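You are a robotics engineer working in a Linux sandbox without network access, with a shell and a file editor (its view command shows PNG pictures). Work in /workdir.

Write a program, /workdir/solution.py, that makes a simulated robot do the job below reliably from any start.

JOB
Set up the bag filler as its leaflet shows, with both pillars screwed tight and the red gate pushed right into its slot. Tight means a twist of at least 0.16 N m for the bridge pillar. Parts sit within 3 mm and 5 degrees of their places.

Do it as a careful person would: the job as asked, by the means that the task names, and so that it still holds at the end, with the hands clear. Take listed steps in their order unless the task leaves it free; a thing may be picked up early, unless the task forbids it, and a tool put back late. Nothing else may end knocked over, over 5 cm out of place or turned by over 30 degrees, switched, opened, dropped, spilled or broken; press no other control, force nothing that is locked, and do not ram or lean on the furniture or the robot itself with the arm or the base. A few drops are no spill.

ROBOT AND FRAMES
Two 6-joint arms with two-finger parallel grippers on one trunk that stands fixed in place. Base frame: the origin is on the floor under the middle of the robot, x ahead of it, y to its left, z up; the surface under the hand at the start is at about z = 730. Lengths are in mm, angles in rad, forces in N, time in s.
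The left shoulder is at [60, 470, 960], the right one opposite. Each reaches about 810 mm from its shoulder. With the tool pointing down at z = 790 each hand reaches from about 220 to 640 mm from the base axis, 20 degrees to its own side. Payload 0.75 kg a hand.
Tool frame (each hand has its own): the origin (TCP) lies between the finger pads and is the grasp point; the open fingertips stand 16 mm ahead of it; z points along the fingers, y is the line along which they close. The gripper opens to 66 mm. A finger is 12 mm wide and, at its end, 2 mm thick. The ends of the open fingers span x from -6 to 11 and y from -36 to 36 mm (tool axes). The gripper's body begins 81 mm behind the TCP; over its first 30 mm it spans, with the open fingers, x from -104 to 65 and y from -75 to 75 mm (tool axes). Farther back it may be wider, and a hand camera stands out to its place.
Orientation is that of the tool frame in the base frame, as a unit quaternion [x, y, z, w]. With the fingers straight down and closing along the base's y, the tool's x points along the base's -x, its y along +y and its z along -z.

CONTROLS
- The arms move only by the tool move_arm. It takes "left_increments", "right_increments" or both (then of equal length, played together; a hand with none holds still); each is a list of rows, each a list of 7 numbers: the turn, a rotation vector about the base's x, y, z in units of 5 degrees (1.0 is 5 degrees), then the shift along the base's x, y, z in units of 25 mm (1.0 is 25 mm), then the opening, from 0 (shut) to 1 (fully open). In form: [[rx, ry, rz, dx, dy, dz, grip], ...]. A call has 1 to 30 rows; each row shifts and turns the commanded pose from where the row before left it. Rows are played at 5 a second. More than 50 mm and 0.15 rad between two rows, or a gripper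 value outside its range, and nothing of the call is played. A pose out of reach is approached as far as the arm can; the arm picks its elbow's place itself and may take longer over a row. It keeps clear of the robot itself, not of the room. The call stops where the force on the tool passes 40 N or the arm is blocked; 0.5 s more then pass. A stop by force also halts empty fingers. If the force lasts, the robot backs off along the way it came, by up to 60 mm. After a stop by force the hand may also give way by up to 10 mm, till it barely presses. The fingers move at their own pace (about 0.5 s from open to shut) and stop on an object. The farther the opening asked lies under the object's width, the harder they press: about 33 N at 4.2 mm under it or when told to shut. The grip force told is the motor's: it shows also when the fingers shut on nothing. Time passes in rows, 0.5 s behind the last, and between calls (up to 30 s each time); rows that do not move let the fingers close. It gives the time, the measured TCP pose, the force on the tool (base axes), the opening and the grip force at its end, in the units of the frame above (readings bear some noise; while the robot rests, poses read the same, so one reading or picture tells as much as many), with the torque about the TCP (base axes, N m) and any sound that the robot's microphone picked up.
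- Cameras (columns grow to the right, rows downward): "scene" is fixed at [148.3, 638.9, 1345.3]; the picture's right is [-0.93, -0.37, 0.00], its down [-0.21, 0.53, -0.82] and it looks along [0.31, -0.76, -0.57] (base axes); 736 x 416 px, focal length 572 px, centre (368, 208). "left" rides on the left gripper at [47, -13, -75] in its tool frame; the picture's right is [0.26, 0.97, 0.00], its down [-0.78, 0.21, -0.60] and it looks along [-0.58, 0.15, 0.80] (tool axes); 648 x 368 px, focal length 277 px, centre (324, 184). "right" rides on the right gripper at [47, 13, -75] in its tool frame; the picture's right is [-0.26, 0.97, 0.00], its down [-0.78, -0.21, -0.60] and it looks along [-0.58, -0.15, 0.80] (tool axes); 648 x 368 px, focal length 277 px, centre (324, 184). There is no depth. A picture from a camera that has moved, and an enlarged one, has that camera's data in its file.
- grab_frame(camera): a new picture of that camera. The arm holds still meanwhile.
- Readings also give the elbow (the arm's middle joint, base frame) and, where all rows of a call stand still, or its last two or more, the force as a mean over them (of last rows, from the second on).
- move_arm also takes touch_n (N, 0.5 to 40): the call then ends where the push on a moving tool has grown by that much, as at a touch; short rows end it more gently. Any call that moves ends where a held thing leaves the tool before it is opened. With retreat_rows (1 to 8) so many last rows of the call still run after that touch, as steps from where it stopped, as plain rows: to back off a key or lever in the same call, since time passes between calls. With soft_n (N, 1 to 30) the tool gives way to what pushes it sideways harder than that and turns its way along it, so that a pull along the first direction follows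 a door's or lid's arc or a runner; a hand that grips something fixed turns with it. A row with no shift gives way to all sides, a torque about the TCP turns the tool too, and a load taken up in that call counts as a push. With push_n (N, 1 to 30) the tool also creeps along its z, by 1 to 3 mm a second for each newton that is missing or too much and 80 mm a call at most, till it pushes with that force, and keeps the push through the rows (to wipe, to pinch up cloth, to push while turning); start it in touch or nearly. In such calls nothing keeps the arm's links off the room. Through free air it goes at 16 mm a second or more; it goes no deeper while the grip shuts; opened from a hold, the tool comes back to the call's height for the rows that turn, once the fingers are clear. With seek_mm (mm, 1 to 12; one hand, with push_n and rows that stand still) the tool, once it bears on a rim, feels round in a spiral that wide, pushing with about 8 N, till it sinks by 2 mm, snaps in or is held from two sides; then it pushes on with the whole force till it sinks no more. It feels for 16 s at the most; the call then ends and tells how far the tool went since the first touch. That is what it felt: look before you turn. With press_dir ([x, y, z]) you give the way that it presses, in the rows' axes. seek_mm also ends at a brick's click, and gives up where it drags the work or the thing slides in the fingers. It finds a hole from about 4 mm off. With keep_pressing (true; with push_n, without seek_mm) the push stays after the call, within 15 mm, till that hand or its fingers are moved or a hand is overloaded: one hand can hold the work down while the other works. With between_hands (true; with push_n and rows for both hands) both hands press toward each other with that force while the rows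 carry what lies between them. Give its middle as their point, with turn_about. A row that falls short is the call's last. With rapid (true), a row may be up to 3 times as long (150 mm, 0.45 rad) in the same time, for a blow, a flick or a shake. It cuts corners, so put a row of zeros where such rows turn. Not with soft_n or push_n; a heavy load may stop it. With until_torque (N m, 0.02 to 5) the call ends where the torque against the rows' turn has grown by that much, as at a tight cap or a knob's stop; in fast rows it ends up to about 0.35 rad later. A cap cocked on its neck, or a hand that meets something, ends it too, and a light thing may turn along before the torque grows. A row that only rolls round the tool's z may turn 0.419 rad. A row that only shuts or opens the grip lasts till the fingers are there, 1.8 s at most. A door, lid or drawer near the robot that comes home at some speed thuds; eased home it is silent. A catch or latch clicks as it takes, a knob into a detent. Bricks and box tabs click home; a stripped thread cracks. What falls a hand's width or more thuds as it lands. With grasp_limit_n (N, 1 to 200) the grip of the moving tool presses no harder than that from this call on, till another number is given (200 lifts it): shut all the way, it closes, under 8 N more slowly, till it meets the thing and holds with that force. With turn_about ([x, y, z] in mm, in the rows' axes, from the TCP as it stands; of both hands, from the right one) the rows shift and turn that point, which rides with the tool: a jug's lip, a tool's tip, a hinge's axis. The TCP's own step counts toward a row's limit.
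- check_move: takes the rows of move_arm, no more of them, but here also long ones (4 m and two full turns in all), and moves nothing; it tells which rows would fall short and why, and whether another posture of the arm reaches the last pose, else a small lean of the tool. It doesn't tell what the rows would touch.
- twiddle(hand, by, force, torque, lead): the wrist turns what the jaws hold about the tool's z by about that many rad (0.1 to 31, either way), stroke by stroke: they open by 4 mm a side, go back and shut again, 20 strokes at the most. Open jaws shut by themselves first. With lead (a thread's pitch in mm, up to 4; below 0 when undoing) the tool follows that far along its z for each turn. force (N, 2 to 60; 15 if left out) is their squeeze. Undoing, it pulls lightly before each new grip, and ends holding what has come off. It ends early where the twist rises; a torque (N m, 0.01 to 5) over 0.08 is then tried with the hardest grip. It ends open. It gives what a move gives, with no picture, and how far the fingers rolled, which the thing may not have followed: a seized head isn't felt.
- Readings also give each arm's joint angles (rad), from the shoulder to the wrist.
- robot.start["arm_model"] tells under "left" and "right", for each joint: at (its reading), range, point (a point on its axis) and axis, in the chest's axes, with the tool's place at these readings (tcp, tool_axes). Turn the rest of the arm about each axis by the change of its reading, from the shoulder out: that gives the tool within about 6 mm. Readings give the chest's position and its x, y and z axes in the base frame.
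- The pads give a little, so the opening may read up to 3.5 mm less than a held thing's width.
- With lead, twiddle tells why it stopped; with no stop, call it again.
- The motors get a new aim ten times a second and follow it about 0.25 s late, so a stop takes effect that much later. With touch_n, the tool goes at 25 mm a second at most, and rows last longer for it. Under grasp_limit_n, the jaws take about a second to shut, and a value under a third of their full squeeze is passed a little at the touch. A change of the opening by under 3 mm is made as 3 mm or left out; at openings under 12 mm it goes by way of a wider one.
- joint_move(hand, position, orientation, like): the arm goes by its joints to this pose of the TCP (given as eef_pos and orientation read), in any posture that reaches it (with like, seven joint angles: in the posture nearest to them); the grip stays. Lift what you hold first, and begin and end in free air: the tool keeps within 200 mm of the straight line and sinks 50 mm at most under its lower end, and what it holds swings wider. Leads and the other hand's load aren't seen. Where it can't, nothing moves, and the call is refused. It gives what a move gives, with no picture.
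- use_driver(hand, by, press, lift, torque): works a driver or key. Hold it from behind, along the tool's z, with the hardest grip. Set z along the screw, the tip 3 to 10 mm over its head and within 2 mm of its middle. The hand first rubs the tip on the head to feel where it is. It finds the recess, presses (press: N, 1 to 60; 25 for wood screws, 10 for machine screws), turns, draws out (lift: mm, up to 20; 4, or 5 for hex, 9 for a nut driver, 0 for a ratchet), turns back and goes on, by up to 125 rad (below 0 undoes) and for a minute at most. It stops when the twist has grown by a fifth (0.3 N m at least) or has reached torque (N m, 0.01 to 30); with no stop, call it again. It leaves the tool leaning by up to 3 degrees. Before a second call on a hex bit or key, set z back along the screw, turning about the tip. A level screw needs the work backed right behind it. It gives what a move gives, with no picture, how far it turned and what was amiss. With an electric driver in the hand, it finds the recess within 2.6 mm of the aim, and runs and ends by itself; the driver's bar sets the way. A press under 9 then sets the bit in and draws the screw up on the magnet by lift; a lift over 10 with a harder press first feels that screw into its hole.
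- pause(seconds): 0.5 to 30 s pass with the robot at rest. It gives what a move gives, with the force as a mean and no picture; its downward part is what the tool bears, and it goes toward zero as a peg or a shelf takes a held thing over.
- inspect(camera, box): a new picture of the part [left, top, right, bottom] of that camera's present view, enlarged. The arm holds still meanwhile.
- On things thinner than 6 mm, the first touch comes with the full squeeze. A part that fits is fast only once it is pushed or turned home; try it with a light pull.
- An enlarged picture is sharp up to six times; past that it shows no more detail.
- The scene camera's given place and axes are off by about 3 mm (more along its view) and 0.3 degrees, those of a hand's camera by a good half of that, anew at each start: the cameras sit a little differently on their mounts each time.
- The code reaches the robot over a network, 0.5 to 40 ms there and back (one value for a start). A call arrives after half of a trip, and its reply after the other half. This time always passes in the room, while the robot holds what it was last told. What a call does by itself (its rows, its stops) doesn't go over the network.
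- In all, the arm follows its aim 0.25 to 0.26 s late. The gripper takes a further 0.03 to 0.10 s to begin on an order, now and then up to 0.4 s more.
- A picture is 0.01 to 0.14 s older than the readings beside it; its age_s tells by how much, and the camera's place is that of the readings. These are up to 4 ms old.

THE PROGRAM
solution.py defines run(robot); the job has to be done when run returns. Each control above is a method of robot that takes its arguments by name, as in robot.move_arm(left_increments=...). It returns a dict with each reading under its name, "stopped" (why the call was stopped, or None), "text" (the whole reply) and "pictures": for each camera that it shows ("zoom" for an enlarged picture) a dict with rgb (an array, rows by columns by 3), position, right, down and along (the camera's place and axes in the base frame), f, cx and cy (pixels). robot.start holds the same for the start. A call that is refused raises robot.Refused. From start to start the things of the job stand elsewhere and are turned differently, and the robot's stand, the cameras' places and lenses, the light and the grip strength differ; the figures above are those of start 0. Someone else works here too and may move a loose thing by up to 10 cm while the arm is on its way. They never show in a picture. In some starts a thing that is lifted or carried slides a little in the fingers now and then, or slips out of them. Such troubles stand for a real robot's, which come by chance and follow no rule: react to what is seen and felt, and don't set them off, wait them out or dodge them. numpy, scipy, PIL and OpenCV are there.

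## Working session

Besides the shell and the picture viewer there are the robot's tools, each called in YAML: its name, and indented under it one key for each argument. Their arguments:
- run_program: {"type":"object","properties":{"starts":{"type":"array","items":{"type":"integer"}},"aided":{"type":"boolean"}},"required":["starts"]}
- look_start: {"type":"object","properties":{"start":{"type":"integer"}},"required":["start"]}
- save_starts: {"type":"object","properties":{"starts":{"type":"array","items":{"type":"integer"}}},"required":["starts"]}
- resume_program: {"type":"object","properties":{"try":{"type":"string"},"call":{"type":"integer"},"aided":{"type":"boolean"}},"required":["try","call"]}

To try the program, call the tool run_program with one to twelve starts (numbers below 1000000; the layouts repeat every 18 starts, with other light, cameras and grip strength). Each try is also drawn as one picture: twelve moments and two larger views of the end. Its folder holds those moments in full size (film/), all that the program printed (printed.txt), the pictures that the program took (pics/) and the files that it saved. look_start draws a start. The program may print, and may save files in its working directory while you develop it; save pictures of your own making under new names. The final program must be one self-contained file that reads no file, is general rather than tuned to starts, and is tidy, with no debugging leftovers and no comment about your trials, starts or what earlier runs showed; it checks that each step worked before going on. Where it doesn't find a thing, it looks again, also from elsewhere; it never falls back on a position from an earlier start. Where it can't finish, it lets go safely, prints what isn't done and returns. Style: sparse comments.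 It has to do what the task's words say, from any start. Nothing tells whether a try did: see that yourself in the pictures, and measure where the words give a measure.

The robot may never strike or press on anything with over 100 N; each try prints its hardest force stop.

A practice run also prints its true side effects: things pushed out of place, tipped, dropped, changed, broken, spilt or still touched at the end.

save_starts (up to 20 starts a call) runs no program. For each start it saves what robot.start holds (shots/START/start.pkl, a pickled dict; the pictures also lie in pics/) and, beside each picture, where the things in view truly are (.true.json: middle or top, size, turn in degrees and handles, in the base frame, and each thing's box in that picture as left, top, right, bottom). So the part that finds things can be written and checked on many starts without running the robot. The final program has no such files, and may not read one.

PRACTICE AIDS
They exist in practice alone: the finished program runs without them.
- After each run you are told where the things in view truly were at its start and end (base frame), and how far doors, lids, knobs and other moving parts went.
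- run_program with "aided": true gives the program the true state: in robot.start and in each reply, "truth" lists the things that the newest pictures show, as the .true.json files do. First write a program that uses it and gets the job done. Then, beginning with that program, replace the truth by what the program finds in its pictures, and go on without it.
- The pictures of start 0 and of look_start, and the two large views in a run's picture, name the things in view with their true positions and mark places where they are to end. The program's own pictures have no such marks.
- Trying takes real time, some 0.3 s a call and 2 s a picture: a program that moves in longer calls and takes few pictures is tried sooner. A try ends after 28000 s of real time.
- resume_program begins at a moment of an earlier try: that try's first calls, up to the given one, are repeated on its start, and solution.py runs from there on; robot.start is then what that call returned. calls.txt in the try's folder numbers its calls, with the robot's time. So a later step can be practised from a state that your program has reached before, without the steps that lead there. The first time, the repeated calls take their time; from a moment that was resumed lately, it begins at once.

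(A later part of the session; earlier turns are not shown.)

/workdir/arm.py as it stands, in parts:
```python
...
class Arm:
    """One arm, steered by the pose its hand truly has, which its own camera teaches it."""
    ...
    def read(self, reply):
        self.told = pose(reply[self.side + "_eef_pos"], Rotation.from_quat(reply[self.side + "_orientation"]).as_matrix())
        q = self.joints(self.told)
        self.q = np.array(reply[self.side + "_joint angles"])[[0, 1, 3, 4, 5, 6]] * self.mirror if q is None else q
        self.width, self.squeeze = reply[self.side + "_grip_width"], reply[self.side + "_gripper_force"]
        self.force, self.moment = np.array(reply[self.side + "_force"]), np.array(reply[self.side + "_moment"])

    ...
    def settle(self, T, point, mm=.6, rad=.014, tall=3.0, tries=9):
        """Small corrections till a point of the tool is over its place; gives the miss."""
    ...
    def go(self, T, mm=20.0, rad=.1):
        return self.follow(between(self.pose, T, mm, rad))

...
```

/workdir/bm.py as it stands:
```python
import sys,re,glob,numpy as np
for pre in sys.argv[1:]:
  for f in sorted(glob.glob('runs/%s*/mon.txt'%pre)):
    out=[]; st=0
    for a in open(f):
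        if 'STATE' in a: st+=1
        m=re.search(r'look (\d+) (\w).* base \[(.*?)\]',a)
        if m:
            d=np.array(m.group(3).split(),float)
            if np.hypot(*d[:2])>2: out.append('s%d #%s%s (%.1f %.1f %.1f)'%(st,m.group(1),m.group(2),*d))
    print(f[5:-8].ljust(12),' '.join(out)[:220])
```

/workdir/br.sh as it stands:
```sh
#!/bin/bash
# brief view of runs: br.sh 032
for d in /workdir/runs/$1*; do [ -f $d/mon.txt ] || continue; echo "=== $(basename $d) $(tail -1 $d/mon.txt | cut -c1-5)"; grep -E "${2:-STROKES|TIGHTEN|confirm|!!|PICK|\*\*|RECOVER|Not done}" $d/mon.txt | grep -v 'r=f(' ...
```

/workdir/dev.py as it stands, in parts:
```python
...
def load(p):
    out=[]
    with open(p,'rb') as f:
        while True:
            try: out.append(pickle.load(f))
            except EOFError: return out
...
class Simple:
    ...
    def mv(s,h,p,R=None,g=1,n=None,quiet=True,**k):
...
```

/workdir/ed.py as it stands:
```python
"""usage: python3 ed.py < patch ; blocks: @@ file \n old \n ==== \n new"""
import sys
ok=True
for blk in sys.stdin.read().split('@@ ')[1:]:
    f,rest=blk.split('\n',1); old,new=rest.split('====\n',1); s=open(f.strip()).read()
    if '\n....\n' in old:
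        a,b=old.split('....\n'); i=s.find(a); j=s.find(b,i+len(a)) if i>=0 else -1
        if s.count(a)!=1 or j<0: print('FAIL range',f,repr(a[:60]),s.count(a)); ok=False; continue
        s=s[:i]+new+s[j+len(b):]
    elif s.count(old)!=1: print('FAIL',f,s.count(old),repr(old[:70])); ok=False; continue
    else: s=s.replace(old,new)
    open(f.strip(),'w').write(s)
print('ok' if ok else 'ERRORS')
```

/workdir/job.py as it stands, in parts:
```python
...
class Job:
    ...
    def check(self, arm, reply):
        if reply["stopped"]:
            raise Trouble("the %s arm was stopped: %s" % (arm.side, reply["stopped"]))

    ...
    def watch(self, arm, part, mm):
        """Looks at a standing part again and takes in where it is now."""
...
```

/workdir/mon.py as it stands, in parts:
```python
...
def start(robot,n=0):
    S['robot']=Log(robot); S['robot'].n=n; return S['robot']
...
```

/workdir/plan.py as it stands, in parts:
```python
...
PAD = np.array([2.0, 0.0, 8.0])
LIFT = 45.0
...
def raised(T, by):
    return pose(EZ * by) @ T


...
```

run_program:
  starts: [34,35,36,37,38,39,40,41,42,43,44,45]
  aided: true

```text
start 34: the program ran to its end; ended at 904 s after 723 calls; force stops 0; side effects: none; picture: runs/058_start34/film.png
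truly, at the start (base frame, mm): catch cup middle [420.0, 3.0, 758.0], turned -90.0 degrees; hopper bridge middle [373.0, -129.0, 760.0], turned 62.0 degrees; slide gate middle [406.0, 78.0, 763.0], turned -90.0 degrees; button hopper middle [540.0, -340.0, 782.0], turned -90.0 degrees; hopper cover middle [329.0, -283.0, 754.0], turned 90.0 degrees; bridge pillar middle [550.0, 65.0, 788.0], turned -90.0 degrees; bridge pillar middle [550.0, 5.0, 788.0], turned -90.0 degrees; filler base middle [510.0, -150.0, 753.0], turned -90.0 degrees; filler board middle [450.0, -150.0, 744.0], turned -90.0 degrees; bag filler leaflet middle [739.0, -247.0, 863.0], turned -91.0 degrees
truly, at the end (base frame, mm): catch cup middle [511.0, -148.0, 774.0], turned -119.0 degrees; hopper bridge middle [507.0, -149.0, 840.0], turned -90.0 degrees; slide gate middle [492.0, -148.0, 854.0], turned -91.0 degrees; button hopper middle [512.0, -148.0, 882.0], turned -102.0 degrees; hopper cover middle [512.0, -149.0, 925.0], turned 40.0 degrees; bridge pillar middle [512.0, -81.0, 805.0], turned -110.0 degrees; bridge pillar middle [511.0, -217.0, 805.0], turned -85.0 degrees; filler board middle [451.0, -149.0, 744.0], turned -90.0 degrees; filler base middle [511.0, -149.0, 753.0], turned -90.0 degrees
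The bag filler is set up.

start 35: the program ran to its end; ended at 872 s after 693 calls; force stops 0; side effects: none; picture: runs/058_start35/film.png
truly, at the start (base frame, mm): catch cup middle [370.0, 53.0, 758.0], turned -90.0 degrees; hopper bridge middle [320.0, -100.0, 760.0], turned -90.0 degrees; slide gate middle [355.0, 128.0, 763.0], turned -90.0 degrees; button hopper middle [490.0, -290.0, 782.0], turned -90.0 degrees; hopper cover middle [322.0, -298.0, 754.0], turned 116.0 degrees; bridge pillar middle [500.0, 115.0, 788.0], turned -90.0 degrees; bridge pillar middle [500.0, 55.0, 788.0], turned -90.0 degrees; filler base middle [460.0, -100.0, 753.0], turned -90.0 degrees; filler board middle [400.0, -100.0, 744.0], turned -90.0 degrees; bag filler leaflet middle [711.0, -184.0, 863.0], turned -99.0 degrees
truly, at the end (base frame, mm): catch cup middle [461.0, -99.0, 774.0], turned -127.0 degrees; hopper bridge middle [456.0, -99.0, 840.0], turned -90.0 degrees; slide gate middle [442.0, -99.0, 854.0], turned -90.0 degrees; button hopper middle [461.0, -98.0, 882.0], turned -101.0 degrees; hopper cover middle [461.0, -99.0, 925.0], turned 93.0 degrees; bridge pillar middle [460.0, -31.0, 805.0], turned -94.0 degrees; bridge pillar middle [460.0, -167.0, 805.0], turned -130.0 degrees; filler board middle [400.0, -100.0, 744.0], turned -90.0 degrees; filler base middle [460.0, -99.0, 753.0], turned -90.0 degrees
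The bag filler is set up.

start 36: the program ran to its end; ended at 869 s after 691 calls; force stops 0; side effects: none; picture: runs/058_start36/film.png
truly, at the start (base frame, mm): catch cup middle [342.0, 103.0, 758.0], turned 18.0 degrees; hopper bridge middle [320.0, -50.0, 760.0], turned -90.0 degrees; slide gate middle [356.0, 178.0, 763.0], turned -90.0 degrees; button hopper middle [490.0, -240.0, 782.0], turned -90.0 degrees; hopper cover middle [329.0, -230.0, 754.0], turned -117.0 degrees; bridge pillar middle [500.0, 165.0, 788.0], turned -90.0 degrees; bridge pillar middle [500.0, 105.0, 788.0], turned -90.0 degrees; filler board middle [400.0, -50.0, 744.0], turned -90.0 degrees; filler base middle [460.0, -50.0, 753.0], turned -90.0 degrees
truly, at the end (base frame, mm): catch cup middle [460.0, -50.0, 774.0], turned -27.0 degrees; hopper bridge middle [455.0, -50.0, 840.0], turned -91.0 degrees; slide gate middle [441.0, -50.0, 854.0], turned -91.0 degrees; button hopper middle [461.0, -50.0, 882.0], turned -42.0 degrees; hopper cover middle [461.0, -49.0, 925.0], turned -69.0 degrees; bridge pillar middle [459.0, -119.0, 805.0], turned -142.0 degrees; bridge pillar middle [461.0, 17.0, 805.0], turned -93.0 degrees
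The bag filler is set up.

start 37: the program ran to its end; ended at 914 s after 740 calls; force stops 0; side effects: none; picture: runs/058_start37/film.png
truly, at the start (base frame, mm): catch cup middle [401.0, 70.0, 758.0], turned -46.0 degrees; hopper bridge middle [362.0, -74.0, 759.0], turned -4.0 degrees; slide gate middle [406.0, 178.0, 763.0], turned -90.0 degrees; button hopper middle [540.0, -240.0, 782.0], turned -90.0 degrees; hopper cover middle [358.0, -227.0, 754.0], turned 60.0 degrees; bridge pillar middle [550.0, 165.0, 788.0], turned -90.0 degrees; bridge pillar middle [550.0, 105.0, 788.0], turned -90.0 degrees; filler board middle [450.0, -50.0, 744.0], turned -90.0 degrees; filler base middle [510.0, -50.0, 753.0], turned -90.0 degrees; bag filler leaflet middle [770.0, -55.0, 863.0], turned -87.0 degrees
truly, at the end (base frame, mm): catch cup middle [511.0, -49.0, 774.0], turned -77.0 degrees; hopper bridge middle [506.0, -49.0, 840.0], turned -90.0 degrees; slide gate middle [492.0, -48.0, 854.0], turned -90.0 degrees; button hopper middle [511.0, -48.0, 882.0], turned -61.0 degrees; hopper cover middle [512.0, -47.0, 925.0], turned 118.0 degrees; bridge pillar middle [511.0, -117.0, 805.0], turned -129.0 degrees; bridge pillar middle [510.0, 19.0, 805.0], turned -109.0 degrees
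The bag filler is set up.

start 38: the program ran to its end; ended at 2036 s after 902 calls; force stops 0; side effects: none; picture: runs/058_start38/film.png
truly, at the start (base frame, mm): catch cup middle [370.0, 53.0, 758.0], turned -90.0 degrees; hopper bridge middle [297.0, 6.0, 758.0], turned -94.0 degrees; slide gate middle [356.0, 128.0, 763.0], turned -90.0 degrees; button hopper middle [490.0, -290.0, 782.0], turned -90.0 degrees; hopper cover middle [283.0, -206.0, 754.0], turned -161.0 degrees; bridge pillar middle [500.0, 115.0, 788.0], turned -90.0 degrees; bridge pillar middle [500.0, 55.0, 788.0], turned -90.0 degrees; filler board middle [400.0, -100.0, 744.0], turned -90.0 degrees; filler base middle [460.0, -100.0, 753.0], turned -90.0 degrees; bag filler leaflet middle [695.0, -14.0, 863.0], turned -93.0 degrees
truly, at the end (base frame, mm): catch cup middle [460.0, -100.0, 774.0], turned -129.0 degrees; hopper bridge middle [363.0, 5.0, 760.0], turned -107.0 degrees; slide gate middle [356.0, 128.0, 763.0], turned -90.0 degrees; button hopper middle [490.0, -290.0, 782.0], turned -90.0 degrees; hopper cover middle [283.0, -206.0, 754.0], turned -161.0 degrees; bridge pillar middle [460.0, -32.0, 805.0], turned -97.0 degrees; bridge pillar middle [460.0, -168.0, 805.0], turned -71.0 degrees; filler board middle [400.0, -100.0, 744.0], turned -90.0 degrees; filler base middle [460.0, -100.0, 753.0], turned -90.0 degrees
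Not done: the bridge, the gate, the hopper, the cover (not found: bridge).

start 39: the program ran to its end; ended at 804 s after 603 calls; force stops 0; side effects: none; picture: runs/058_start39/film.png
truly, at the start (base frame, mm): catch cup middle [370.0, 153.0, 758.0], turned -90.0 degrees; hopper bridge middle [320.0, 0.0, 760.0], turned -90.0 degrees; slide gate middle [355.0, 228.0, 763.0], turned -90.0 degrees; button hopper middle [490.0, -190.0, 782.0], turned -90.0 degrees; hopper cover middle [350.0, -190.0, 754.0], turned -90.0 degrees; bridge pillar middle [500.0, 215.0, 788.0], turned -90.0 degrees; bridge pillar middle [500.0, 155.0, 788.0], turned -90.0 degrees; filler board middle [400.0, 0.0, 744.0], turned -90.0 degrees; filler base middle [460.0, 0.0, 753.0], turned -90.0 degrees
truly, at the end (base frame, mm): catch cup middle [461.0, 0.0, 774.0], turned -112.0 degrees; hopper bridge middle [455.0, 1.0, 840.0], turned -90.0 degrees; slide gate middle [441.0, 0.0, 854.0], turned -90.0 degrees; button hopper middle [461.0, 1.0, 882.0], turned -56.0 degrees; hopper cover middle [461.0, 2.0, 925.0], turned -42.0 degrees; bridge pillar middle [460.0, 69.0, 805.0], turned -108.0 degrees; bridge pillar middle [459.0, -67.0, 805.0], turned -145.0 degrees
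The bag filler is set up.

start 40: the program ran to its end; ended at 854 s after 691 calls; force stops 0; side effects: none; picture: runs/058_start40/film.png
truly, at the start (base frame, mm): catch cup middle [420.0, 153.0, 758.0], turned -90.0 degrees; hopper bridge middle [370.0, 0.0, 760.0], turned -90.0 degrees; slide gate middle [405.0, 228.0, 763.0], turned -90.0 degrees; button hopper middle [540.0, -190.0, 782.0], turned -90.0 degrees; hopper cover middle [379.0, -180.0, 754.0], turned 103.0 degrees; bridge pillar middle [550.0, 215.0, 788.0], turned -90.0 degrees; bridge pillar middle [550.0, 155.0, 788.0], turned -90.0 degrees; filler board middle [450.0, 0.0, 744.0], turned -90.0 degrees; filler base middle [510.0, 0.0, 753.0], turned -90.0 degrees
truly, at the end (base frame, mm): catch cup middle [511.0, 0.0, 774.0], turned -122.0 degrees; hopper bridge middle [506.0, 1.0, 840.0], turned -90.0 degrees; slide gate middle [492.0, 0.0, 854.0], turned -90.0 degrees; button hopper middle [511.0, 1.0, 882.0], turned -56.0 degrees; hopper cover middle [511.0, 1.0, 925.0], turned -161.0 degrees; bridge pillar middle [511.0, 68.0, 805.0], turned -122.0 degrees; bridge pillar middle [511.0, -68.0, 805.0], turned -161.0 degrees
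The bag filler is set up.

start 41: the program ran to its end; ended at 987 s after 859 calls; force stops 0; side effects: none; picture: runs/058_start41/film.png
truly, at the start (base frame, mm): catch cup middle [420.0, 103.0, 758.0], turned -90.0 degrees; hopper bridge middle [370.0, -50.0, 760.0], turned -90.0 degrees; slide gate middle [406.0, 178.0, 763.0], turned -90.0 degrees; button hopper middle [540.0, -240.0, 782.0], turned -90.0 degrees; hopper cover middle [330.0, -206.0, 754.0], turned -163.0 degrees; bridge pillar middle [550.0, 165.0, 788.0], turned -90.0 degrees; bridge pillar middle [550.0, 105.0, 788.0], turned -90.0 degrees; filler board middle [450.0, -50.0, 744.0], turned -90.0 degrees; filler base middle [510.0, -50.0, 753.0], turned -90.0 degrees; bag filler leaflet middle [736.0, -89.0, 863.0], turned -86.0 degrees
truly, at the end (base frame, mm): catch cup middle [511.0, -50.0, 774.0], turned -136.0 degrees; hopper bridge middle [506.0, -50.0, 840.0], turned -90.0 degrees; slide gate middle [492.0, -50.0, 854.0], turned -90.0 degrees; button hopper middle [512.0, -49.0, 882.0], turned -55.0 degrees; hopper cover middle [512.0, -49.0, 925.0], turned -91.0 degrees; bridge pillar middle [511.0, -118.0, 805.0], turned -123.0 degrees; bridge pillar middle [511.0, 18.0, 805.0], turned -117.0 degrees
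The bag filler is set up.

start 42: the program ran to its end; ended at 921 s after 739 calls; force stops 0; side effects: none; picture: runs/058_start42/film.png
truly, at the start (base frame, mm): catch cup middle [478.0, 44.0, 758.0], turned -121.0 degrees; hopper bridge middle [370.0, -100.0, 760.0], turned -90.0 degrees; slide gate middle [406.0, 128.0, 763.0], turned -90.0 degrees; button hopper middle [540.0, -290.0, 782.0], turned -90.0 degrees; hopper cover middle [400.0, -273.0, 754.0], turned 113.0 degrees; bridge pillar middle [550.0, 115.0, 788.0], turned -90.0 degrees; bridge pillar middle [550.0, 55.0, 788.0], turned -90.0 degrees; filler board middle [450.0, -100.0, 744.0], turned -90.0 degrees; filler base middle [510.0, -100.0, 753.0], turned -90.0 degrees
truly, at the end (base frame, mm): catch cup middle [511.0, -98.0, 774.0], turned -159.0 degrees; hopper bridge middle [507.0, -98.0, 840.0], turned -90.0 degrees; slide gate middle [492.0, -98.0, 854.0], turned -91.0 degrees; button hopper middle [512.0, -99.0, 882.0], turned -62.0 degrees; hopper cover middle [511.0, -99.0, 925.0], turned 89.0 degrees; bridge pillar middle [511.0, -167.0, 805.0], turned -142.0 degrees; bridge pillar middle [512.0, -31.0, 805.0], turned -101.0 degrees; filler board middle [451.0, -99.0, 744.0], turned -90.0 degrees
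The bag filler is set up.

start 43: the program ran to its end; ended at 700 s after 518 calls; force stops 0; side effects: none; picture: runs/058_start43/film.png
truly, at the start (base frame, mm): catch cup middle [422.0, -5.0, 758.0], turned -90.0 degrees; hopper bridge middle [320.0, -150.0, 760.0], turned -90.0 degrees; slide gate middle [356.0, 78.0, 763.0], turned -90.0 degrees; button hopper middle [490.0, -340.0, 782.0], turned -90.0 degrees; hopper cover middle [337.0, -355.0, 754.0], turned -49.0 degrees; bridge pillar middle [500.0, 65.0, 788.0], turned -90.0 degrees; bridge pillar middle [500.0, 5.0, 788.0], turned -90.0 degrees; filler base middle [460.0, -150.0, 753.0], turned -90.0 degrees; filler board middle [400.0, -150.0, 744.0], turned -90.0 degrees; bag filler leaflet middle [700.0, -56.0, 863.0], turned -96.0 degrees
truly, at the end (base frame, mm): catch cup middle [461.0, -148.0, 774.0], turned -129.0 degrees; hopper bridge middle [456.0, -149.0, 840.0], turned -90.0 degrees; slide gate middle [442.0, -148.0, 854.0], turned -90.0 degrees; button hopper middle [461.0, -149.0, 882.0], turned -70.0 degrees; hopper cover middle [462.0, -148.0, 925.0], turned -24.0 degrees; bridge pillar middle [461.0, -81.0, 805.0], turned -129.0 degrees; bridge pillar middle [461.0, -217.0, 805.0], turned -117.0 degrees; filler board middle [401.0, -149.0, 744.0], turned -90.0 degrees; filler base middle [461.0, -149.0, 753.0], turned -90.0 degrees
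The bag filler is set up.

start 44: the program ran to its end; ended at 941 s after 754 calls; force stops 0; side effects: none; picture: runs/058_start44/film.png
truly, at the start (base frame, mm): catch cup middle [420.0, 103.0, 758.0], turned -90.0 degrees; hopper bridge middle [370.0, -50.0, 760.0], turned -90.0 degrees; slide gate middle [405.0, 178.0, 763.0], turned -90.0 degrees; button hopper middle [540.0, -240.0, 782.0], turned -90.0 degrees; hopper cover middle [345.0, -231.0, 754.0], turned -151.0 degrees; bridge pillar middle [550.0, 165.0, 788.0], turned -90.0 degrees; bridge pillar middle [550.0, 105.0, 788.0], turned -90.0 degrees; filler board middle [450.0, -50.0, 744.0], turned -90.0 degrees; filler base middle [510.0, -50.0, 753.0], turned -90.0 degrees
truly, at the end (base frame, mm): catch cup middle [511.0, -48.0, 774.0], turned -134.0 degrees; hopper bridge middle [506.0, -49.0, 840.0], turned -90.0 degrees; slide gate middle [492.0, -48.0, 854.0], turned -90.0 degrees; button hopper middle [511.0, -48.0, 882.0], turned -57.0 degrees; hopper cover middle [512.0, -47.0, 925.0], turned -79.0 degrees; bridge pillar middle [510.0, -117.0, 805.0], turned -134.0 degrees; bridge pillar middle [510.0, 19.0, 805.0], turned -115.0 degrees
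The bag filler is set up.

start 45: the program ran to its end; ended at 827 s after 656 calls; force stops 0; side effects: none; picture: runs/058_start45/film.png
truly, at the start (base frame, mm): catch cup middle [370.0, 53.0, 758.0], turned -90.0 degrees; hopper bridge middle [320.0, -100.0, 760.0], turned -90.0 degrees; slide gate middle [355.0, 128.0, 763.0], turned -90.0 degrees; button hopper middle [490.0, -290.0, 782.0], turned -90.0 degrees; hopper cover middle [364.0, -270.0, 754.0], turned 94.0 degrees; bridge pillar middle [500.0, 115.0, 788.0], turned -90.0 degrees; bridge pillar middle [500.0, 55.0, 788.0], turned -90.0 degrees; filler board middle [400.0, -100.0, 744.0], turned -90.0 degrees; filler base middle [460.0, -100.0, 753.0], turned -90.0 degrees
truly, at the end (base frame, mm): catch cup middle [462.0, -98.0, 774.0], turned -128.0 degrees; hopper bridge middle [457.0, -98.0, 840.0], turned -90.0 degrees; slide gate middle [443.0, -98.0, 854.0], turned -90.0 degrees; button hopper middle [462.0, -98.0, 882.0], turned -77.0 degrees; hopper cover middle [462.0, -98.0, 925.0], turned 106.0 degrees; bridge pillar middle [462.0, -30.0, 805.0], turned -95.0 degrees; bridge pillar middle [462.0, -166.0, 805.0], turned -168.0 degrees; filler board middle [401.0, -99.0, 744.0], turned -90.0 degrees; filler base middle [462.0, -98.0, 753.0], turned -90.0 degrees
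The bag filler is set up.
```

```bash
cd /workdir && ./br.sh 058 '!!|RECOVER|Not done|stopped' 170 | head -70; python3 bm.py 058; grep -n "PICK bridge" runs/058_start38/mon.txt; awk '/PICK bridge/{f=1} f' runs/058_start38/mon.txt | sed 's/  */ /g' | cut -c1-250 | head -40
```

```text
=== 058_start34  723 
 431 !! watch Trouble the bridge is no longer where it was
 431 RECOVER False
=== 058_start35  693 
 403 !! watch Trouble the cup is no longer where it was
 403 RECOVER False
=== 058_start36  691 
=== 058_start37  740 
 691 !! watch Trouble the cover is no longer where it was
 691 RECOVER False
=== 058_start38  902 
 419 !! watch Trouble the bridge is no longer where it was
 419 RECOVER False
 478 !! survey Trouble not found: bridge
 478 RECOVER True
 538 !! survey Trouble not found: bridge
 538 RECOVER False
 598 !! survey Trouble not found: bridge
 598 RECOVER True
 657 !! survey Trouble not found: bridge
 657 RECOVER False
 717 !! survey Trouble not found: bridge
 717 RECOVER True
 776 !! survey Trouble not found: bridge
 776 RECOVER False
 836 !! survey Trouble not found: bridge
 836 RECOVER True
 896 !! survey Trouble not found: bridge
 896 !! attempt Trouble not found: bridge
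=== 058_start39  603 
=== 058_start40  691 
=== 058_start41  859 
 96 !! lift Trouble the pillar slid in the fingers
 96 RECOVER False
 135 !! lift Trouble the pillar slid in the fingers
 135 RECOVER True
=== 058_start42  739 
 689 !! watch Trouble the cover is no longer where it was
 689 RECOVER False
=== 058_start43  518 
=== 058_start44  754 
=== 058_start45  656 
058_start34  
058_start35  
058_start36  
058_start37  
058_start38  s5 #179l (2.1 0.2 0.1) s5 #225l (2.1 -0.0 -0.1)
058_start39  
058_start40  s1 #6r (0.2 2.3 -0.0) s2 #15r (-0.1 -2.9 -0.1)
058_start41  
058_start42  
058_start43  
058_start44  
058_start45  
256: 410    PICK bridge 1 right t6 w46 az86>89 to [457. -94. 821.] cost 0.3
 410 PICK bridge 1 right t6 w46 az86>89 to [457. -94. 821.] cost 0.3
 413 look 66 r [294.3 6.7 894.6] surp [ 0.15 -0.18 -0.02 -0.03 -0.05 -0.01] base [-0.12 -0.04 0.03] cam 0.92/196 base 0.90/71
 413 watch bridge [299.67 12.53 739.97] moved [-0.32 0.31 0.02 0.2 0.97 0. ] bridge 0.90/161
 413 others bridge 0.90/161 gate 0.84/37
 414 grip 64 63.80 0.10 shift [-0.6 -0.7 0.16 -0.22 0.13 -0. ]
 416 look 67 r [299. 13.8 828.3] surp [-0.07 -0.12 0.57 0. -0.07 0.03] base [-0.18 -0.04 0.02] cam 0.94/136 base 1.00/44
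 416 watch bridge [301.59 12.6 739.02] moved [ 1.92 0.07 -0.95 -0.09 0.07 -0.01] bridge 0.89/247
 417 settle 1 [ 0.89 0.84 -0.36 -0.28 0.35 0. ]
 419 look 68 r [296.8 15.2 782. ] surp [-0.08 -0.24 -0.33 0.01 -0. 0.01] base [0. 0. 0.] cam 0.88/59 base 0.56/15
 419 ** lip flipped
 419 !! watch Trouble the bridge is no longer where it was
 419 RECOVER False
 420 TRUTH cup [460, -100] y-39 t0 z755 | bridge [363, 5] y-17 t38 z721 | gate [356, 128] y0 t0 z751 | hopper [490, -290] y0 t0 z747 | cover [283, -206] y-71 t0 z739 | pillar [460, -32] y-7 t0 z755 | pillar [460, -168] y19 t0 z755 | board [400, -100]
 422 SURVEY
 425 look 69 l [336.9 37.2 987.7] surp [ 0.11 0.33 0.02 -0.02 0.03 0.09] base [ 0.11 -0.17 0.04] cam 0.91/208 base 0.79/37
 428 look 70 r [289.2 -34.2 986.6] surp [ 0.09 -0.65 -0.24 -0.11 -0.02 -0.05] base [-0.07 0.08 -0. ] cam 0.84/343 base 0.68/127 base 0.69/129 base 0.68/127
 431 look 71 l [267.4 96.7 988.5] surp [ 0.15 0.05 0.15 -0.03 -0.04 0.06] base [0. 0. 0.] cam 0.96/214 base 0.57/8
 431 ** lip flipped
 431 spot bridge None bridge 0.07/39 bridge 0.16/82 bridge 0.48/241 bridge 0.48/229 bridge 0.25/117 bridge 0.26/123 bridge 0.17/96 bridge 0.18/92 bridge 0.20/99 bridge 0.22/105
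 433 look 72 l [208. 37.6 988.2] surp [ 0.7 0.1 -0.05 0.04 0.01 0.06] base [-0.01 -0.17 -0.01] cam 0.91/293 base 0.78/66
 436 look 73 r [338.3 -94.8 987.8] surp [-0.06 0.05 0.06 0.05 -0. -0.01] base [0.06 0.03 0.03] cam 0.82/396 base 0.74/168
 439 look 74 l [398.8 98.7 987.5] surp [ 0.02 0.22 -0.08 0.08 0. 0.02] base [ 0.13 -0.14 0. ] cam 0.85/222 base 0.74/101
 439 ** lip flipped
 439 spot bridge None bridge 0.11/80 bridge 0.13/100 bridge 0.41/371 bridge 0.42/375 bridge 0.42/391 bridge 0.24/205 bridge 0.21/195 bridge 0.43/379 bridge 0.21/170 bridge 0.24/205
 442 look 75 r [208.4 -95.8 987.4] surp [ 0.34 -0.38 -0.33 -0.08 0.06 -0.01] base [ 0.05 0.07 -0. ] cam 0.87/476 base 0.74/140
 446 look 76 l [337.3 167.7 988.1] surp [-0.03 -0.07 0.05 -0.02 0.01 0.02] base [0. 0. 0.] cam 0.86/138 base 0.38/12
 449 look 77 r [ 286.5 -154.1 989.1] surp [-0.37 -0.39 -0.13 -0.04 0.09 0.11] base [ 0.07 0.08 -0.01] cam 0.86/345 base 0.75/141
 449 ** lip flipped
 449 ** lip flipped
 449 spot bridge None bridge 0.20/260 bridge 0.43/553 bridge 0.34/427 bridge 0.44/565 bridge 0.23/265 bridge 0.42/536 bridge 0.41/507 bridge 0.23/248 bridge 0.29/308 bridge 0.22/256
 452 look 78 l [422.6 85. 987.1] surp [ 0.59 -0.1 0.18 -0.03 -0.05 -0.09] base [0.15 0.16 0.01] cam 0.89/329 base 0.79/150
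 454 look 79 l [209.5 165.1 989.5] surp [ 0.53 -0.5 0.26 -0.11 -0.12 0.06] base [0. 0. 0.] cam 1.00/226 base 0.00/0
 457 look 80 r [ 454.4 -104.7 988.2] surp [ 0.46 0.06 -0.04 0.04 0.04 0.14] base [-0.13 -0. -0.06] cam 0.85/403 base 0.79/166
 457 ** lip flipped
 457 spot bridge None bridge 0.14/171 bridge 0.27/341 bridge 0.38/505 bridge 0.34/437 bridge 0.43/572 bridge 0.22/278 bridge 0.41/544 bridge 0.41/528 bridge 0.22/267 bridge 0.19/235
 461 look 81 l [467. 165.7 987. ] surp [ 0.49 0.11 -0.44 0.05 0.06 0.1 ] base [-0.1 -0.09 -0.01] cam 0.94/229 base 0.90/77
 464 look 82 r [ 336.8 -225.7 987.4] surp [ 0.18 -0.08 -0.06 0.01 -0.06 -0.04] base [-0. 0.2 0. ] cam 0.86/211 base 0.81/57
 466 look 83 r [ 209.3 -223.7 991. ] surp [ 0.59 0.03 -0.03 0.03 -0.13 -0.07] base [-0.03 0.19 0.01] cam 0.85/342 base 0.71/112
 466 ** lip flipped
 466 spot bridge None bridge 0.14/179 bridge 0.15/202 bridge 0.37/545 bridge 0.37/536 bridge 0.38/562 bridge 0.38/557 bridge 0.21/299 bridge 0.23/323 bridge 0.21/295 bridge 0.23/291
```

```bash
cd /workdir && python3 - <<'E'
import cv2,numpy as np
ims=[cv2.imread('runs/058_start38/o%03d.jpg'%n) for n in (66,67,68,69,70,71)]
ims=[cv2.resize(i,(810,460)) for i in ims]
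cv2.imwrite('tmp/a.png',np.vstack([np.hstack(ims[k:k+2]) for k in (0,2,4)]))
from dev import *
L=load('runs/058_start38/log.pkl')
for n in range(410,423):
    name,k,r=L[n]
    tr=r.get('truth') or []
    tr=tr['things'] if isinstance(tr,dict) else tr
    b=[t for t in tr if t['name']=='hopper bridge']
    print(n,name,r.get('t'),r.get('right_eef_pos'),r.get('right_force'),r.get('sound'),b and (b[0]['centre'],b[0]['yaw'],b[0]['tilt']))
E
```

```text
410 grab_frame None None None None ([297.0, 7.0, 758.0], -94.0, 2)
411 move_arm 599.1 [299.3, -3.4, 893.9] [0.0, 0.3, -5.9] None ([297.0, 7.0, 758.0], -94.0, 2)
412 joint_move 599.8 [299.4, -3.2, 894.7] [3.1, 8.0, -3.6] None ([297.0, 7.0, 758.0], -94.0, 2)
413 grab_frame None None None None ([297.0, 7.0, 758.0], -94.0, 2)
414 move_arm 601.6 [298.9, -4.0, 894.9] [-4.4, -8.1, -2.2] None ([297.0, 7.0, 758.0], -94.0, 2)
415 move_arm 603.2 [303.8, 4.0, 827.7] [0.2, 2.3, 2.6] None ([319.0, 5.0, 758.0], -95.0, 2)
416 grab_frame None None None None ([321.0, 5.0, 758.0], -96.0, 2)
417 move_arm 604.1 [305.0, 4.1, 825.9] [0.7, 2.7, 2.1] None ([357.0, 4.0, 758.0], -109.0, 2)
418 move_arm 605.8 [301.4, 5.6, 781.7] [-4.9, -8.3, 6.5] None ([363.0, 5.0, 760.0], -107.0, 38)
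419 grab_frame None None None None ([363.0, 5.0, 760.0], -107.0, 38)
420 grab_frame None None None None ([363.0, 5.0, 760.0], -107.0, 38)
421 move_arm 606.8 [301.5, 5.8, 781.6] [2.1, 4.2, -0.1] None ([363.0, 5.0, 760.0], -107.0, 38)
422 move_arm 608.7 [301.8, 4.2, 814.8] [0.3, 0.5, -4.9] None ([363.0, 5.0, 760.0], -107.0, 38)
```

View /workdir/tmp/a.png

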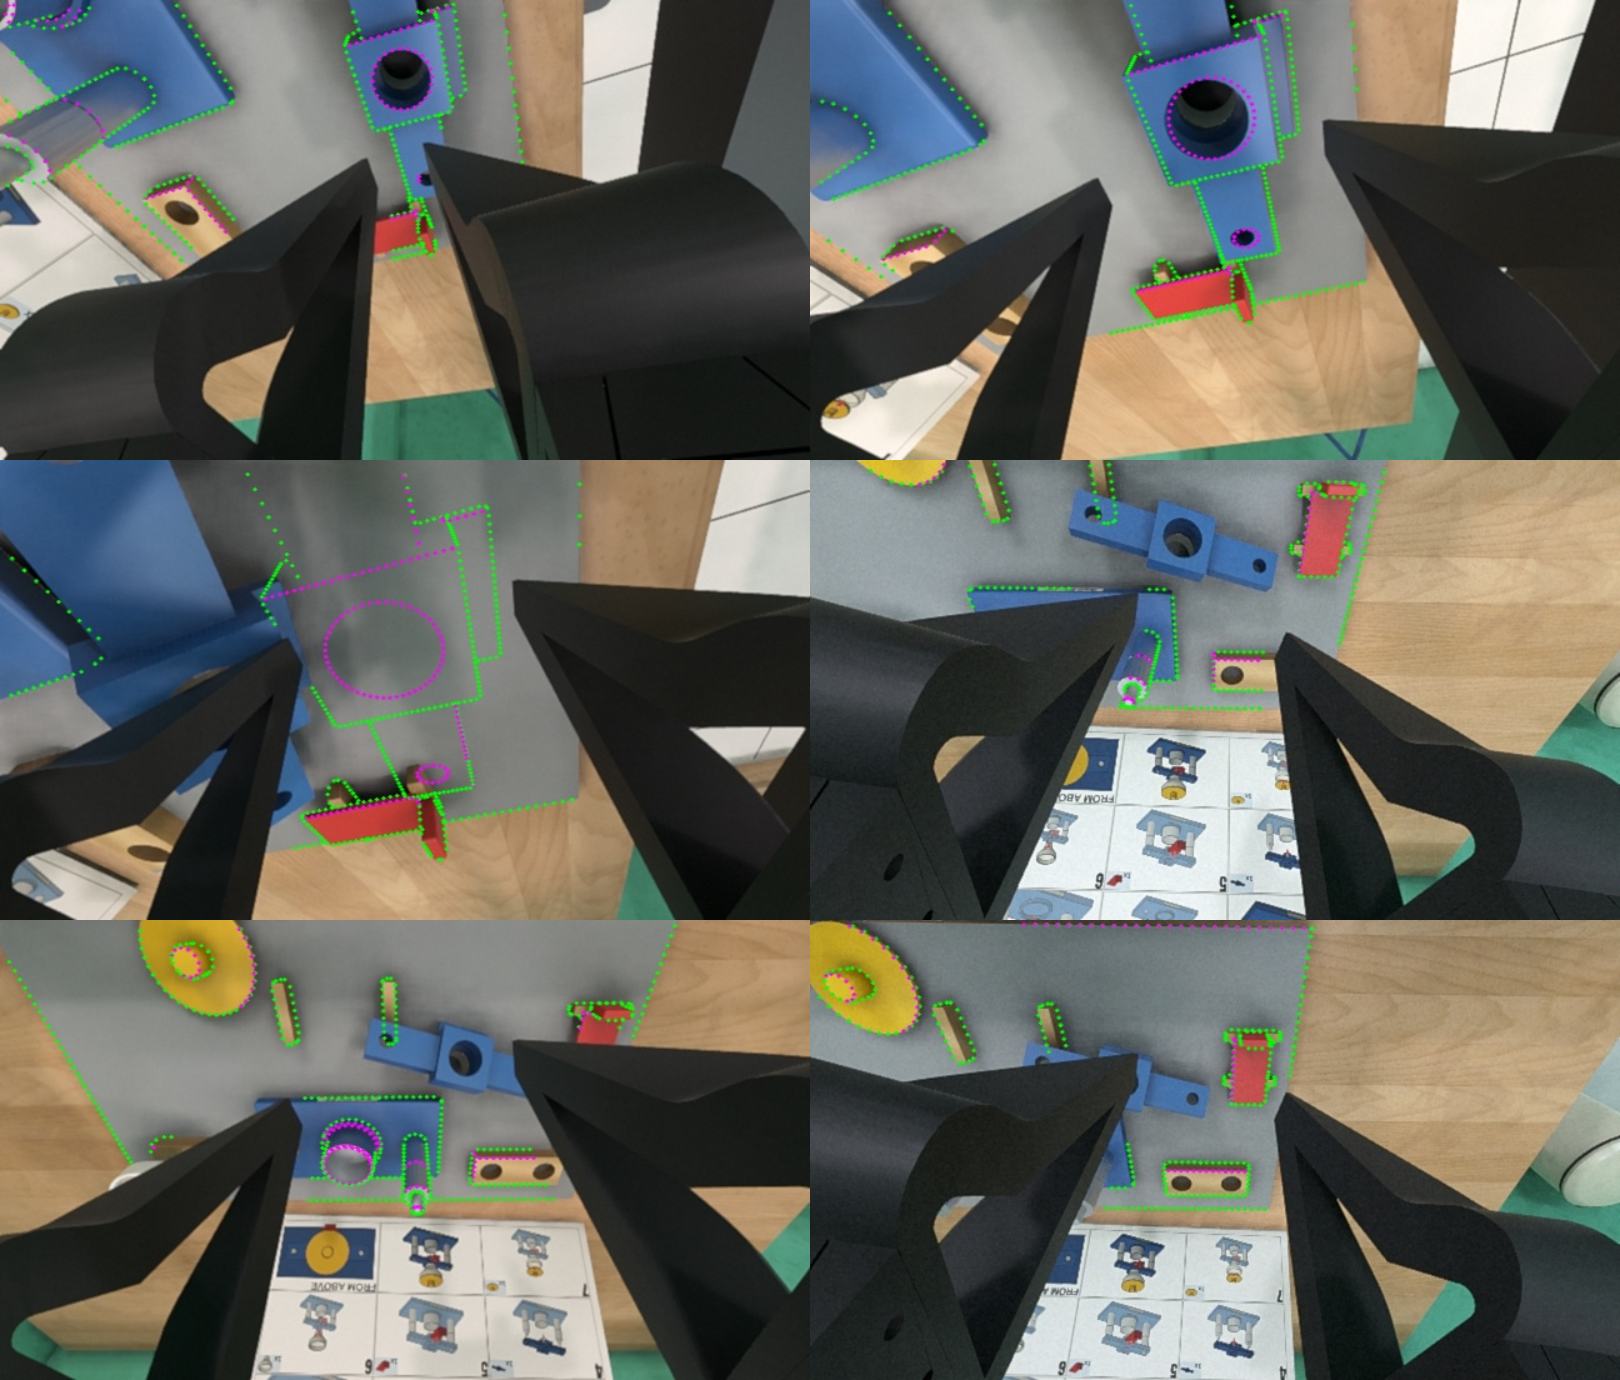

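```bash
cd /workdir && cat > mv.py <<'E'
"""timing of moved-thing events: python3 mv.py run prefixes"""
import sys,glob,re
from dev import *
for pre in sys.argv[1:]:
  for d in sorted(glob.glob('runs/%s*'%pre)):
    try: txt=open(d+'/mon.txt').read().splitlines()
    except: continue
    ev=[(int(l.split()[0]),l) for l in txt if 'no longer where' in l or 'has moved' in l]
    if not ev: continue
    L=load(d+'/log.pkl')
    for n,l in ev[:2]:
        name=re.search(r'the (\w+) (is no|has moved)',l).group(1); print(d[5:],n,l.split('Trouble')[1])
        for m in range(n-9,n+2):
            nm,k,r=L[m]; tr=r.get('truth') or []; tr=tr['things'] if isinstance(tr,dict) else tr
            b=[t for t in tr if t['name'].split()[-1]==name]
            if nm=='move_arm':
                side='left' if 'left_increments' in k else 'right'
                p=np.array(r[side+'_eef_pos']); print('    ',m,r['t'],len(k[side+'_increments']),'rows',p,b and (b[0]['centre'],int(b[0]['yaw']),b[0]['tilt']))
            elif nm=='grab_frame': print('    ',m,'pic',k['camera'],b and b[0]['centre'])
E
python3 mv.py 058 057_start29 057_start31 057_start27 | cut -c1-130 | grep -v "pic scene" | awk '/^0/{print; c=0; next} {c++; if(c>3) print}'
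```

```text
058_start34 431  the bridge is no longer where it was
     426 629.3 8 rows [ 371.4 -125.8  894. ] ([374.0, -128.0, 760.0], 61, 0)
     428 pic right [374.0, -128.0, 760.0]
     429 632.2 1 rows [ 371.5 -126.1  893.7] ([374.0, -128.0, 760.0], 61, 0)
     430 633.8 5 rows [ 371.5 -127.4  828.8] ([367.0, -150.0, 760.0], 60, 0)
     431 pic right [366.0, -152.0, 760.0]
058_start35 403  the cup is no longer where it was
     397 pic right [370.0, 53.0, 758.0]
     398 587.1 9 rows [342.   21.4 884.9] ([370.0, 53.0, 758.0], -90, 0)
     400 pic right [370.0, 53.0, 758.0]
     401 589.0 1 rows [343.   21.5 885.5] ([370.0, 53.0, 758.0], -90, 0)
     402 590.3 4 rows [348.6  41.3 823.8] ([394.0, 63.0, 758.0], -90, 0)
     403 pic right [400.0, 66.0, 758.0]
058_start37 691  the cover is no longer where it was
     686 858.7 22 rows [ 308.2 -217.2  872.5] ([358.0, -226.0, 754.0], 60, 0)
     688 pic right [358.0, -226.0, 754.0]
     689 860.8 1 rows [ 308.7 -217.2  871.9] ([358.0, -226.0, 754.0], 60, 0)
     690 862.3 5 rows [ 354.  -230.   815.2] ([396.0, -244.0, 754.0], 58, 0)
     691 pic right [398.0, -244.0, 754.0]
058_start38 419  the bridge is no longer where it was
     415 603.2 5 rows [303.8   4.  827.7] ([319.0, 5.0, 758.0], -95, 2)
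     416 pic right [321.0, 5.0, 758.0]
     417 604.1 1 rows [305.    4.1 825.9] ([357.0, 4.0, 758.0], -109, 2)
     418 605.8 6 rows [301.4   5.6 781.7] ([363.0, 5.0, 760.0], -107, 38)
     419 pic right [363.0, 5.0, 760.0]
058_start42 689  the cover is no longer where it was
     684 865.5 17 rows [ 390.  -305.6  877.1] ([401.0, -272.0, 754.0], 113, 0)
     686 pic right [401.0, -272.0, 754.0]
     687 867.3 1 rows [ 390.6 -305.7  875.5] ([401.0, -272.0, 754.0], 113, 0)
     688 868.9 5 rows [ 397.5 -272.1  815.9] ([447.0, -294.0, 754.0], 113, 0)
     689 pic right [450.0, -295.0, 754.0]
057_start29 445  the cup is no longer where it was
     439 601.4 1 rows [458.6 -28.3 823.3] ([337.0, 70.0, 758.0], -61, 0)
     440 602.8 1 rows [458.4 -28.1 823.3] ([337.0, 70.0, 758.0], -61, 0)
     441 604.7 7 rows [457.4 -29.  860.5] ([337.0, 70.0, 758.0], -61, 0)
     442 pic right [337.0, 70.0, 758.0]
     443 608.4 9 rows [354.9  15.9 875.9] ([337.0, 70.0, 758.0], -61, 0)
     445 pic right [337.0, 70.0, 758.0]
057_start31 464  the gate is no longer where it was
     459 pic right [324.0, -14.0, 751.0]
     460 639.7 1 rows [294.5 -16.8 872.9] ([324.0, -14.0, 751.0], -90, 0)
     461 641.0 4 rows [293.9 -18.3 810. ] ([324.0, -14.0, 751.0], -90, 0)
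     462 pic right [325.0, -11.0, 751.0]
     463 643.0 6 rows [294.3 -16.6 764.2] ([338.0, 67.0, 751.0], -88, 0)
     464 pic right [338.0, 67.0, 751.0]
057_start27 530  the gate is no longer where it was
     525 731.2 1 rows [289.2  -7.8 873.1] ([324.0, -14.0, 751.0], -90, 0)
     526 732.6 4 rows [287.9  -8.7 808.3] ([331.0, -7.0, 751.0], -90, 0)
     527 pic right [333.0, -5.0, 751.0]
     528 733.5 1 rows [289.2  -7.9 806.9] ([375.0, 32.0, 751.0], -91, 0)
     529 735.2 6 rows [289.7  -6.  763.3] ([375.0, 32.0, 751.0], -91, 0)
     530 pic right [375.0, 32.0, 751.0]
```

```bash
cd /workdir && awk '$1>=85 && $1<=175' runs/058_start41/mon.txt | grep -E "hold|!!|PICK|TRUTH|grip|lower" | sed 's/  */ /g' | sed -E 's/surp.*(cam|hold)/ \1/' | cut -c1-200
```

```text
 91 lower 10 to -6 reached -0.11 off [ 0.94 1.05 0.01 0.62 -0.36 0.07] F [1.7 1.6 9.7]
 92 look 21 r [340.6 60.7 821.7]  hold [ 4.25 -0.22 13.78 0.46 2.17 -0.11]
 94 grip 44 44.50 0.00 shift [-0.29 0.12 0.16 -0.05 0.08 -0.15]
 96 !! lift Trouble the pillar slid in the fingers
 97 TRUTH cup [420, 103] y0 t0 z739 | bridge [370, -50] y0 t0 z741 | gate [406, 178] y0 t0 z751 | hopper [540, -240] y0 t0 z747 | cover [330, -206] y-73 t0 z739 | pillar [334, 57] y-18 t0 z739 | pilla
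 99 PICK pillar 1 right t12 w24 az60>35 to [ 514. -117. 760.] cost 0.4
 103 grip 44 44.50 0.10 shift [ 0.01 0.01 0.37 0.02 -0.01 0. ]
 111 grip 0 22.40 32.90 shift [-0.07 -0.02 -0.4 -0.01 -0.01 -0.01]
 113 look 26 r [336.6 55.8 838.8]  hold [ 4.11 -0.15 15.01 -0.06 -0.43 0.01]
 115 look 27 r [338.6 58. 854.7]  hold [ 4.46 -0.07 14.43 -0.12 -0.42 0.02]
 120 lower 4 to 20 reached 17.67 off [ 0.35 0.47 0.01 0.29 -0.1 -0.02] F [1.2 0.5 2.7]
 121 look 28 r [339.1 59.2 839. ]  hold [ 4.57 -0.03 14.15 -0.1 -0.52 0.02]
 130 lower 9 to -6 reached 0.20 off [-0.62 -0.01 0. 0.19 0.16 0.01] F [-1.9 -3.4 7.6]
 131 look 29 r [338.1 59.1 821.2]  hold [ 4.25 -0.12 14.28 -0. -0.83 0. ]
 133 grip 44 44.40 0.00 shift [ 0.09 0.02 0.29 -0.03 -0.01 0.02]
 135 !! lift Trouble the pillar slid in the fingers
 136 TRUTH cup [420, 103] y0 t0 z739 | bridge [370, -50] y0 t0 z741 | gate [406, 178] y0 t0 z751 | hopper [540, -240] y0 t0 z747 | cover [330, -206] y-73 t0 z739 | pillar [333, 57] y-16 t0 z739 | pill
 138 PICK pillar 1 right t12 w24 az60>35 to [ 514. -117. 760.] cost 0.4
 142 grip 44 44.40 0.00 shift [ 0. -0.13 0.3 -0. -0.03 -0. ]
 154 grip 0 22.40 33.30 shift [ 1.34 0.21 0.53 0.1 -0.35 -0.17]
 156 look 34 r [336.9 57. 842.8]  hold [-0.37 0.04 -0.33 0.24 0.25 -0.05]
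 161 look 35 r [ 515.6 -115.7 867.3]  hold [-0.51 -0.05 -0.25 0.44 -0.07 -0.1 ]
 167 lower 2 to 14.60 reached 13.48 off [ 0.21 -0.44 -0.01 -0.3 0.37 0.13] F [-5. -2.7 -0.4]
 168 look 36 r [ 514.8 -116.6 845.6]  hold [-0.44 -0.04 -0.37 0.5 -0.16 -0.11]
```

```bash
cd /workdir && python3 ed.py <<'E'
@@ job.py
        self.watch(arm, part, 3)
        arm.settle(raised(part.T @ tool, LIFT), PAD, 2, .02, 8)
        self.check(arm, arm.go(part.T @ tool, 8))
        self.watch(arm, part, 1)
====
        self.watch(arm, part, 3)
        arm.settle(raised(part.T @ tool, LIFT), PAD, 2, .02, 8)
        for height, mm in ((26, 2), (0, 1)):
            self.check(arm, arm.go(raised(part.T @ tool, height), 7))
            self.watch(arm, part, mm)
E
cp job.py tmp/job_v7.py; cp plan.py tmp/plan_v7.py; cp vis.py tmp/vis_v7.py; python3 - <<'E'
import pickle,numpy as np
s=pickle.load(open('shots/0/start.pkl','rb'))
m=s['arm_model']['right']; print(np.round(m['range'],2)); 
from job import *
class F: start=s
a=Arm(F,'right'); print(a.hand,a.upper,a.fore,a.limits.round(2))
E
```

```text
ok
[[-3.05  3.05]
 [-1.82  1.22]
 [ 0.    0.  ]
 [ 0.03  3.11]
 [-3.05  3.05]
 [-1.83  2.2 ]
 [-3.05  3.05]]
199.82775082555477 305.8831966617323 300.05262871703025 [[-3.05  3.05]
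 [-1.82  1.22]
 [ 0.03  3.11]
 [-3.05  3.05]
 [-1.83  2.2 ]
 [-3.05  3.05]]
```

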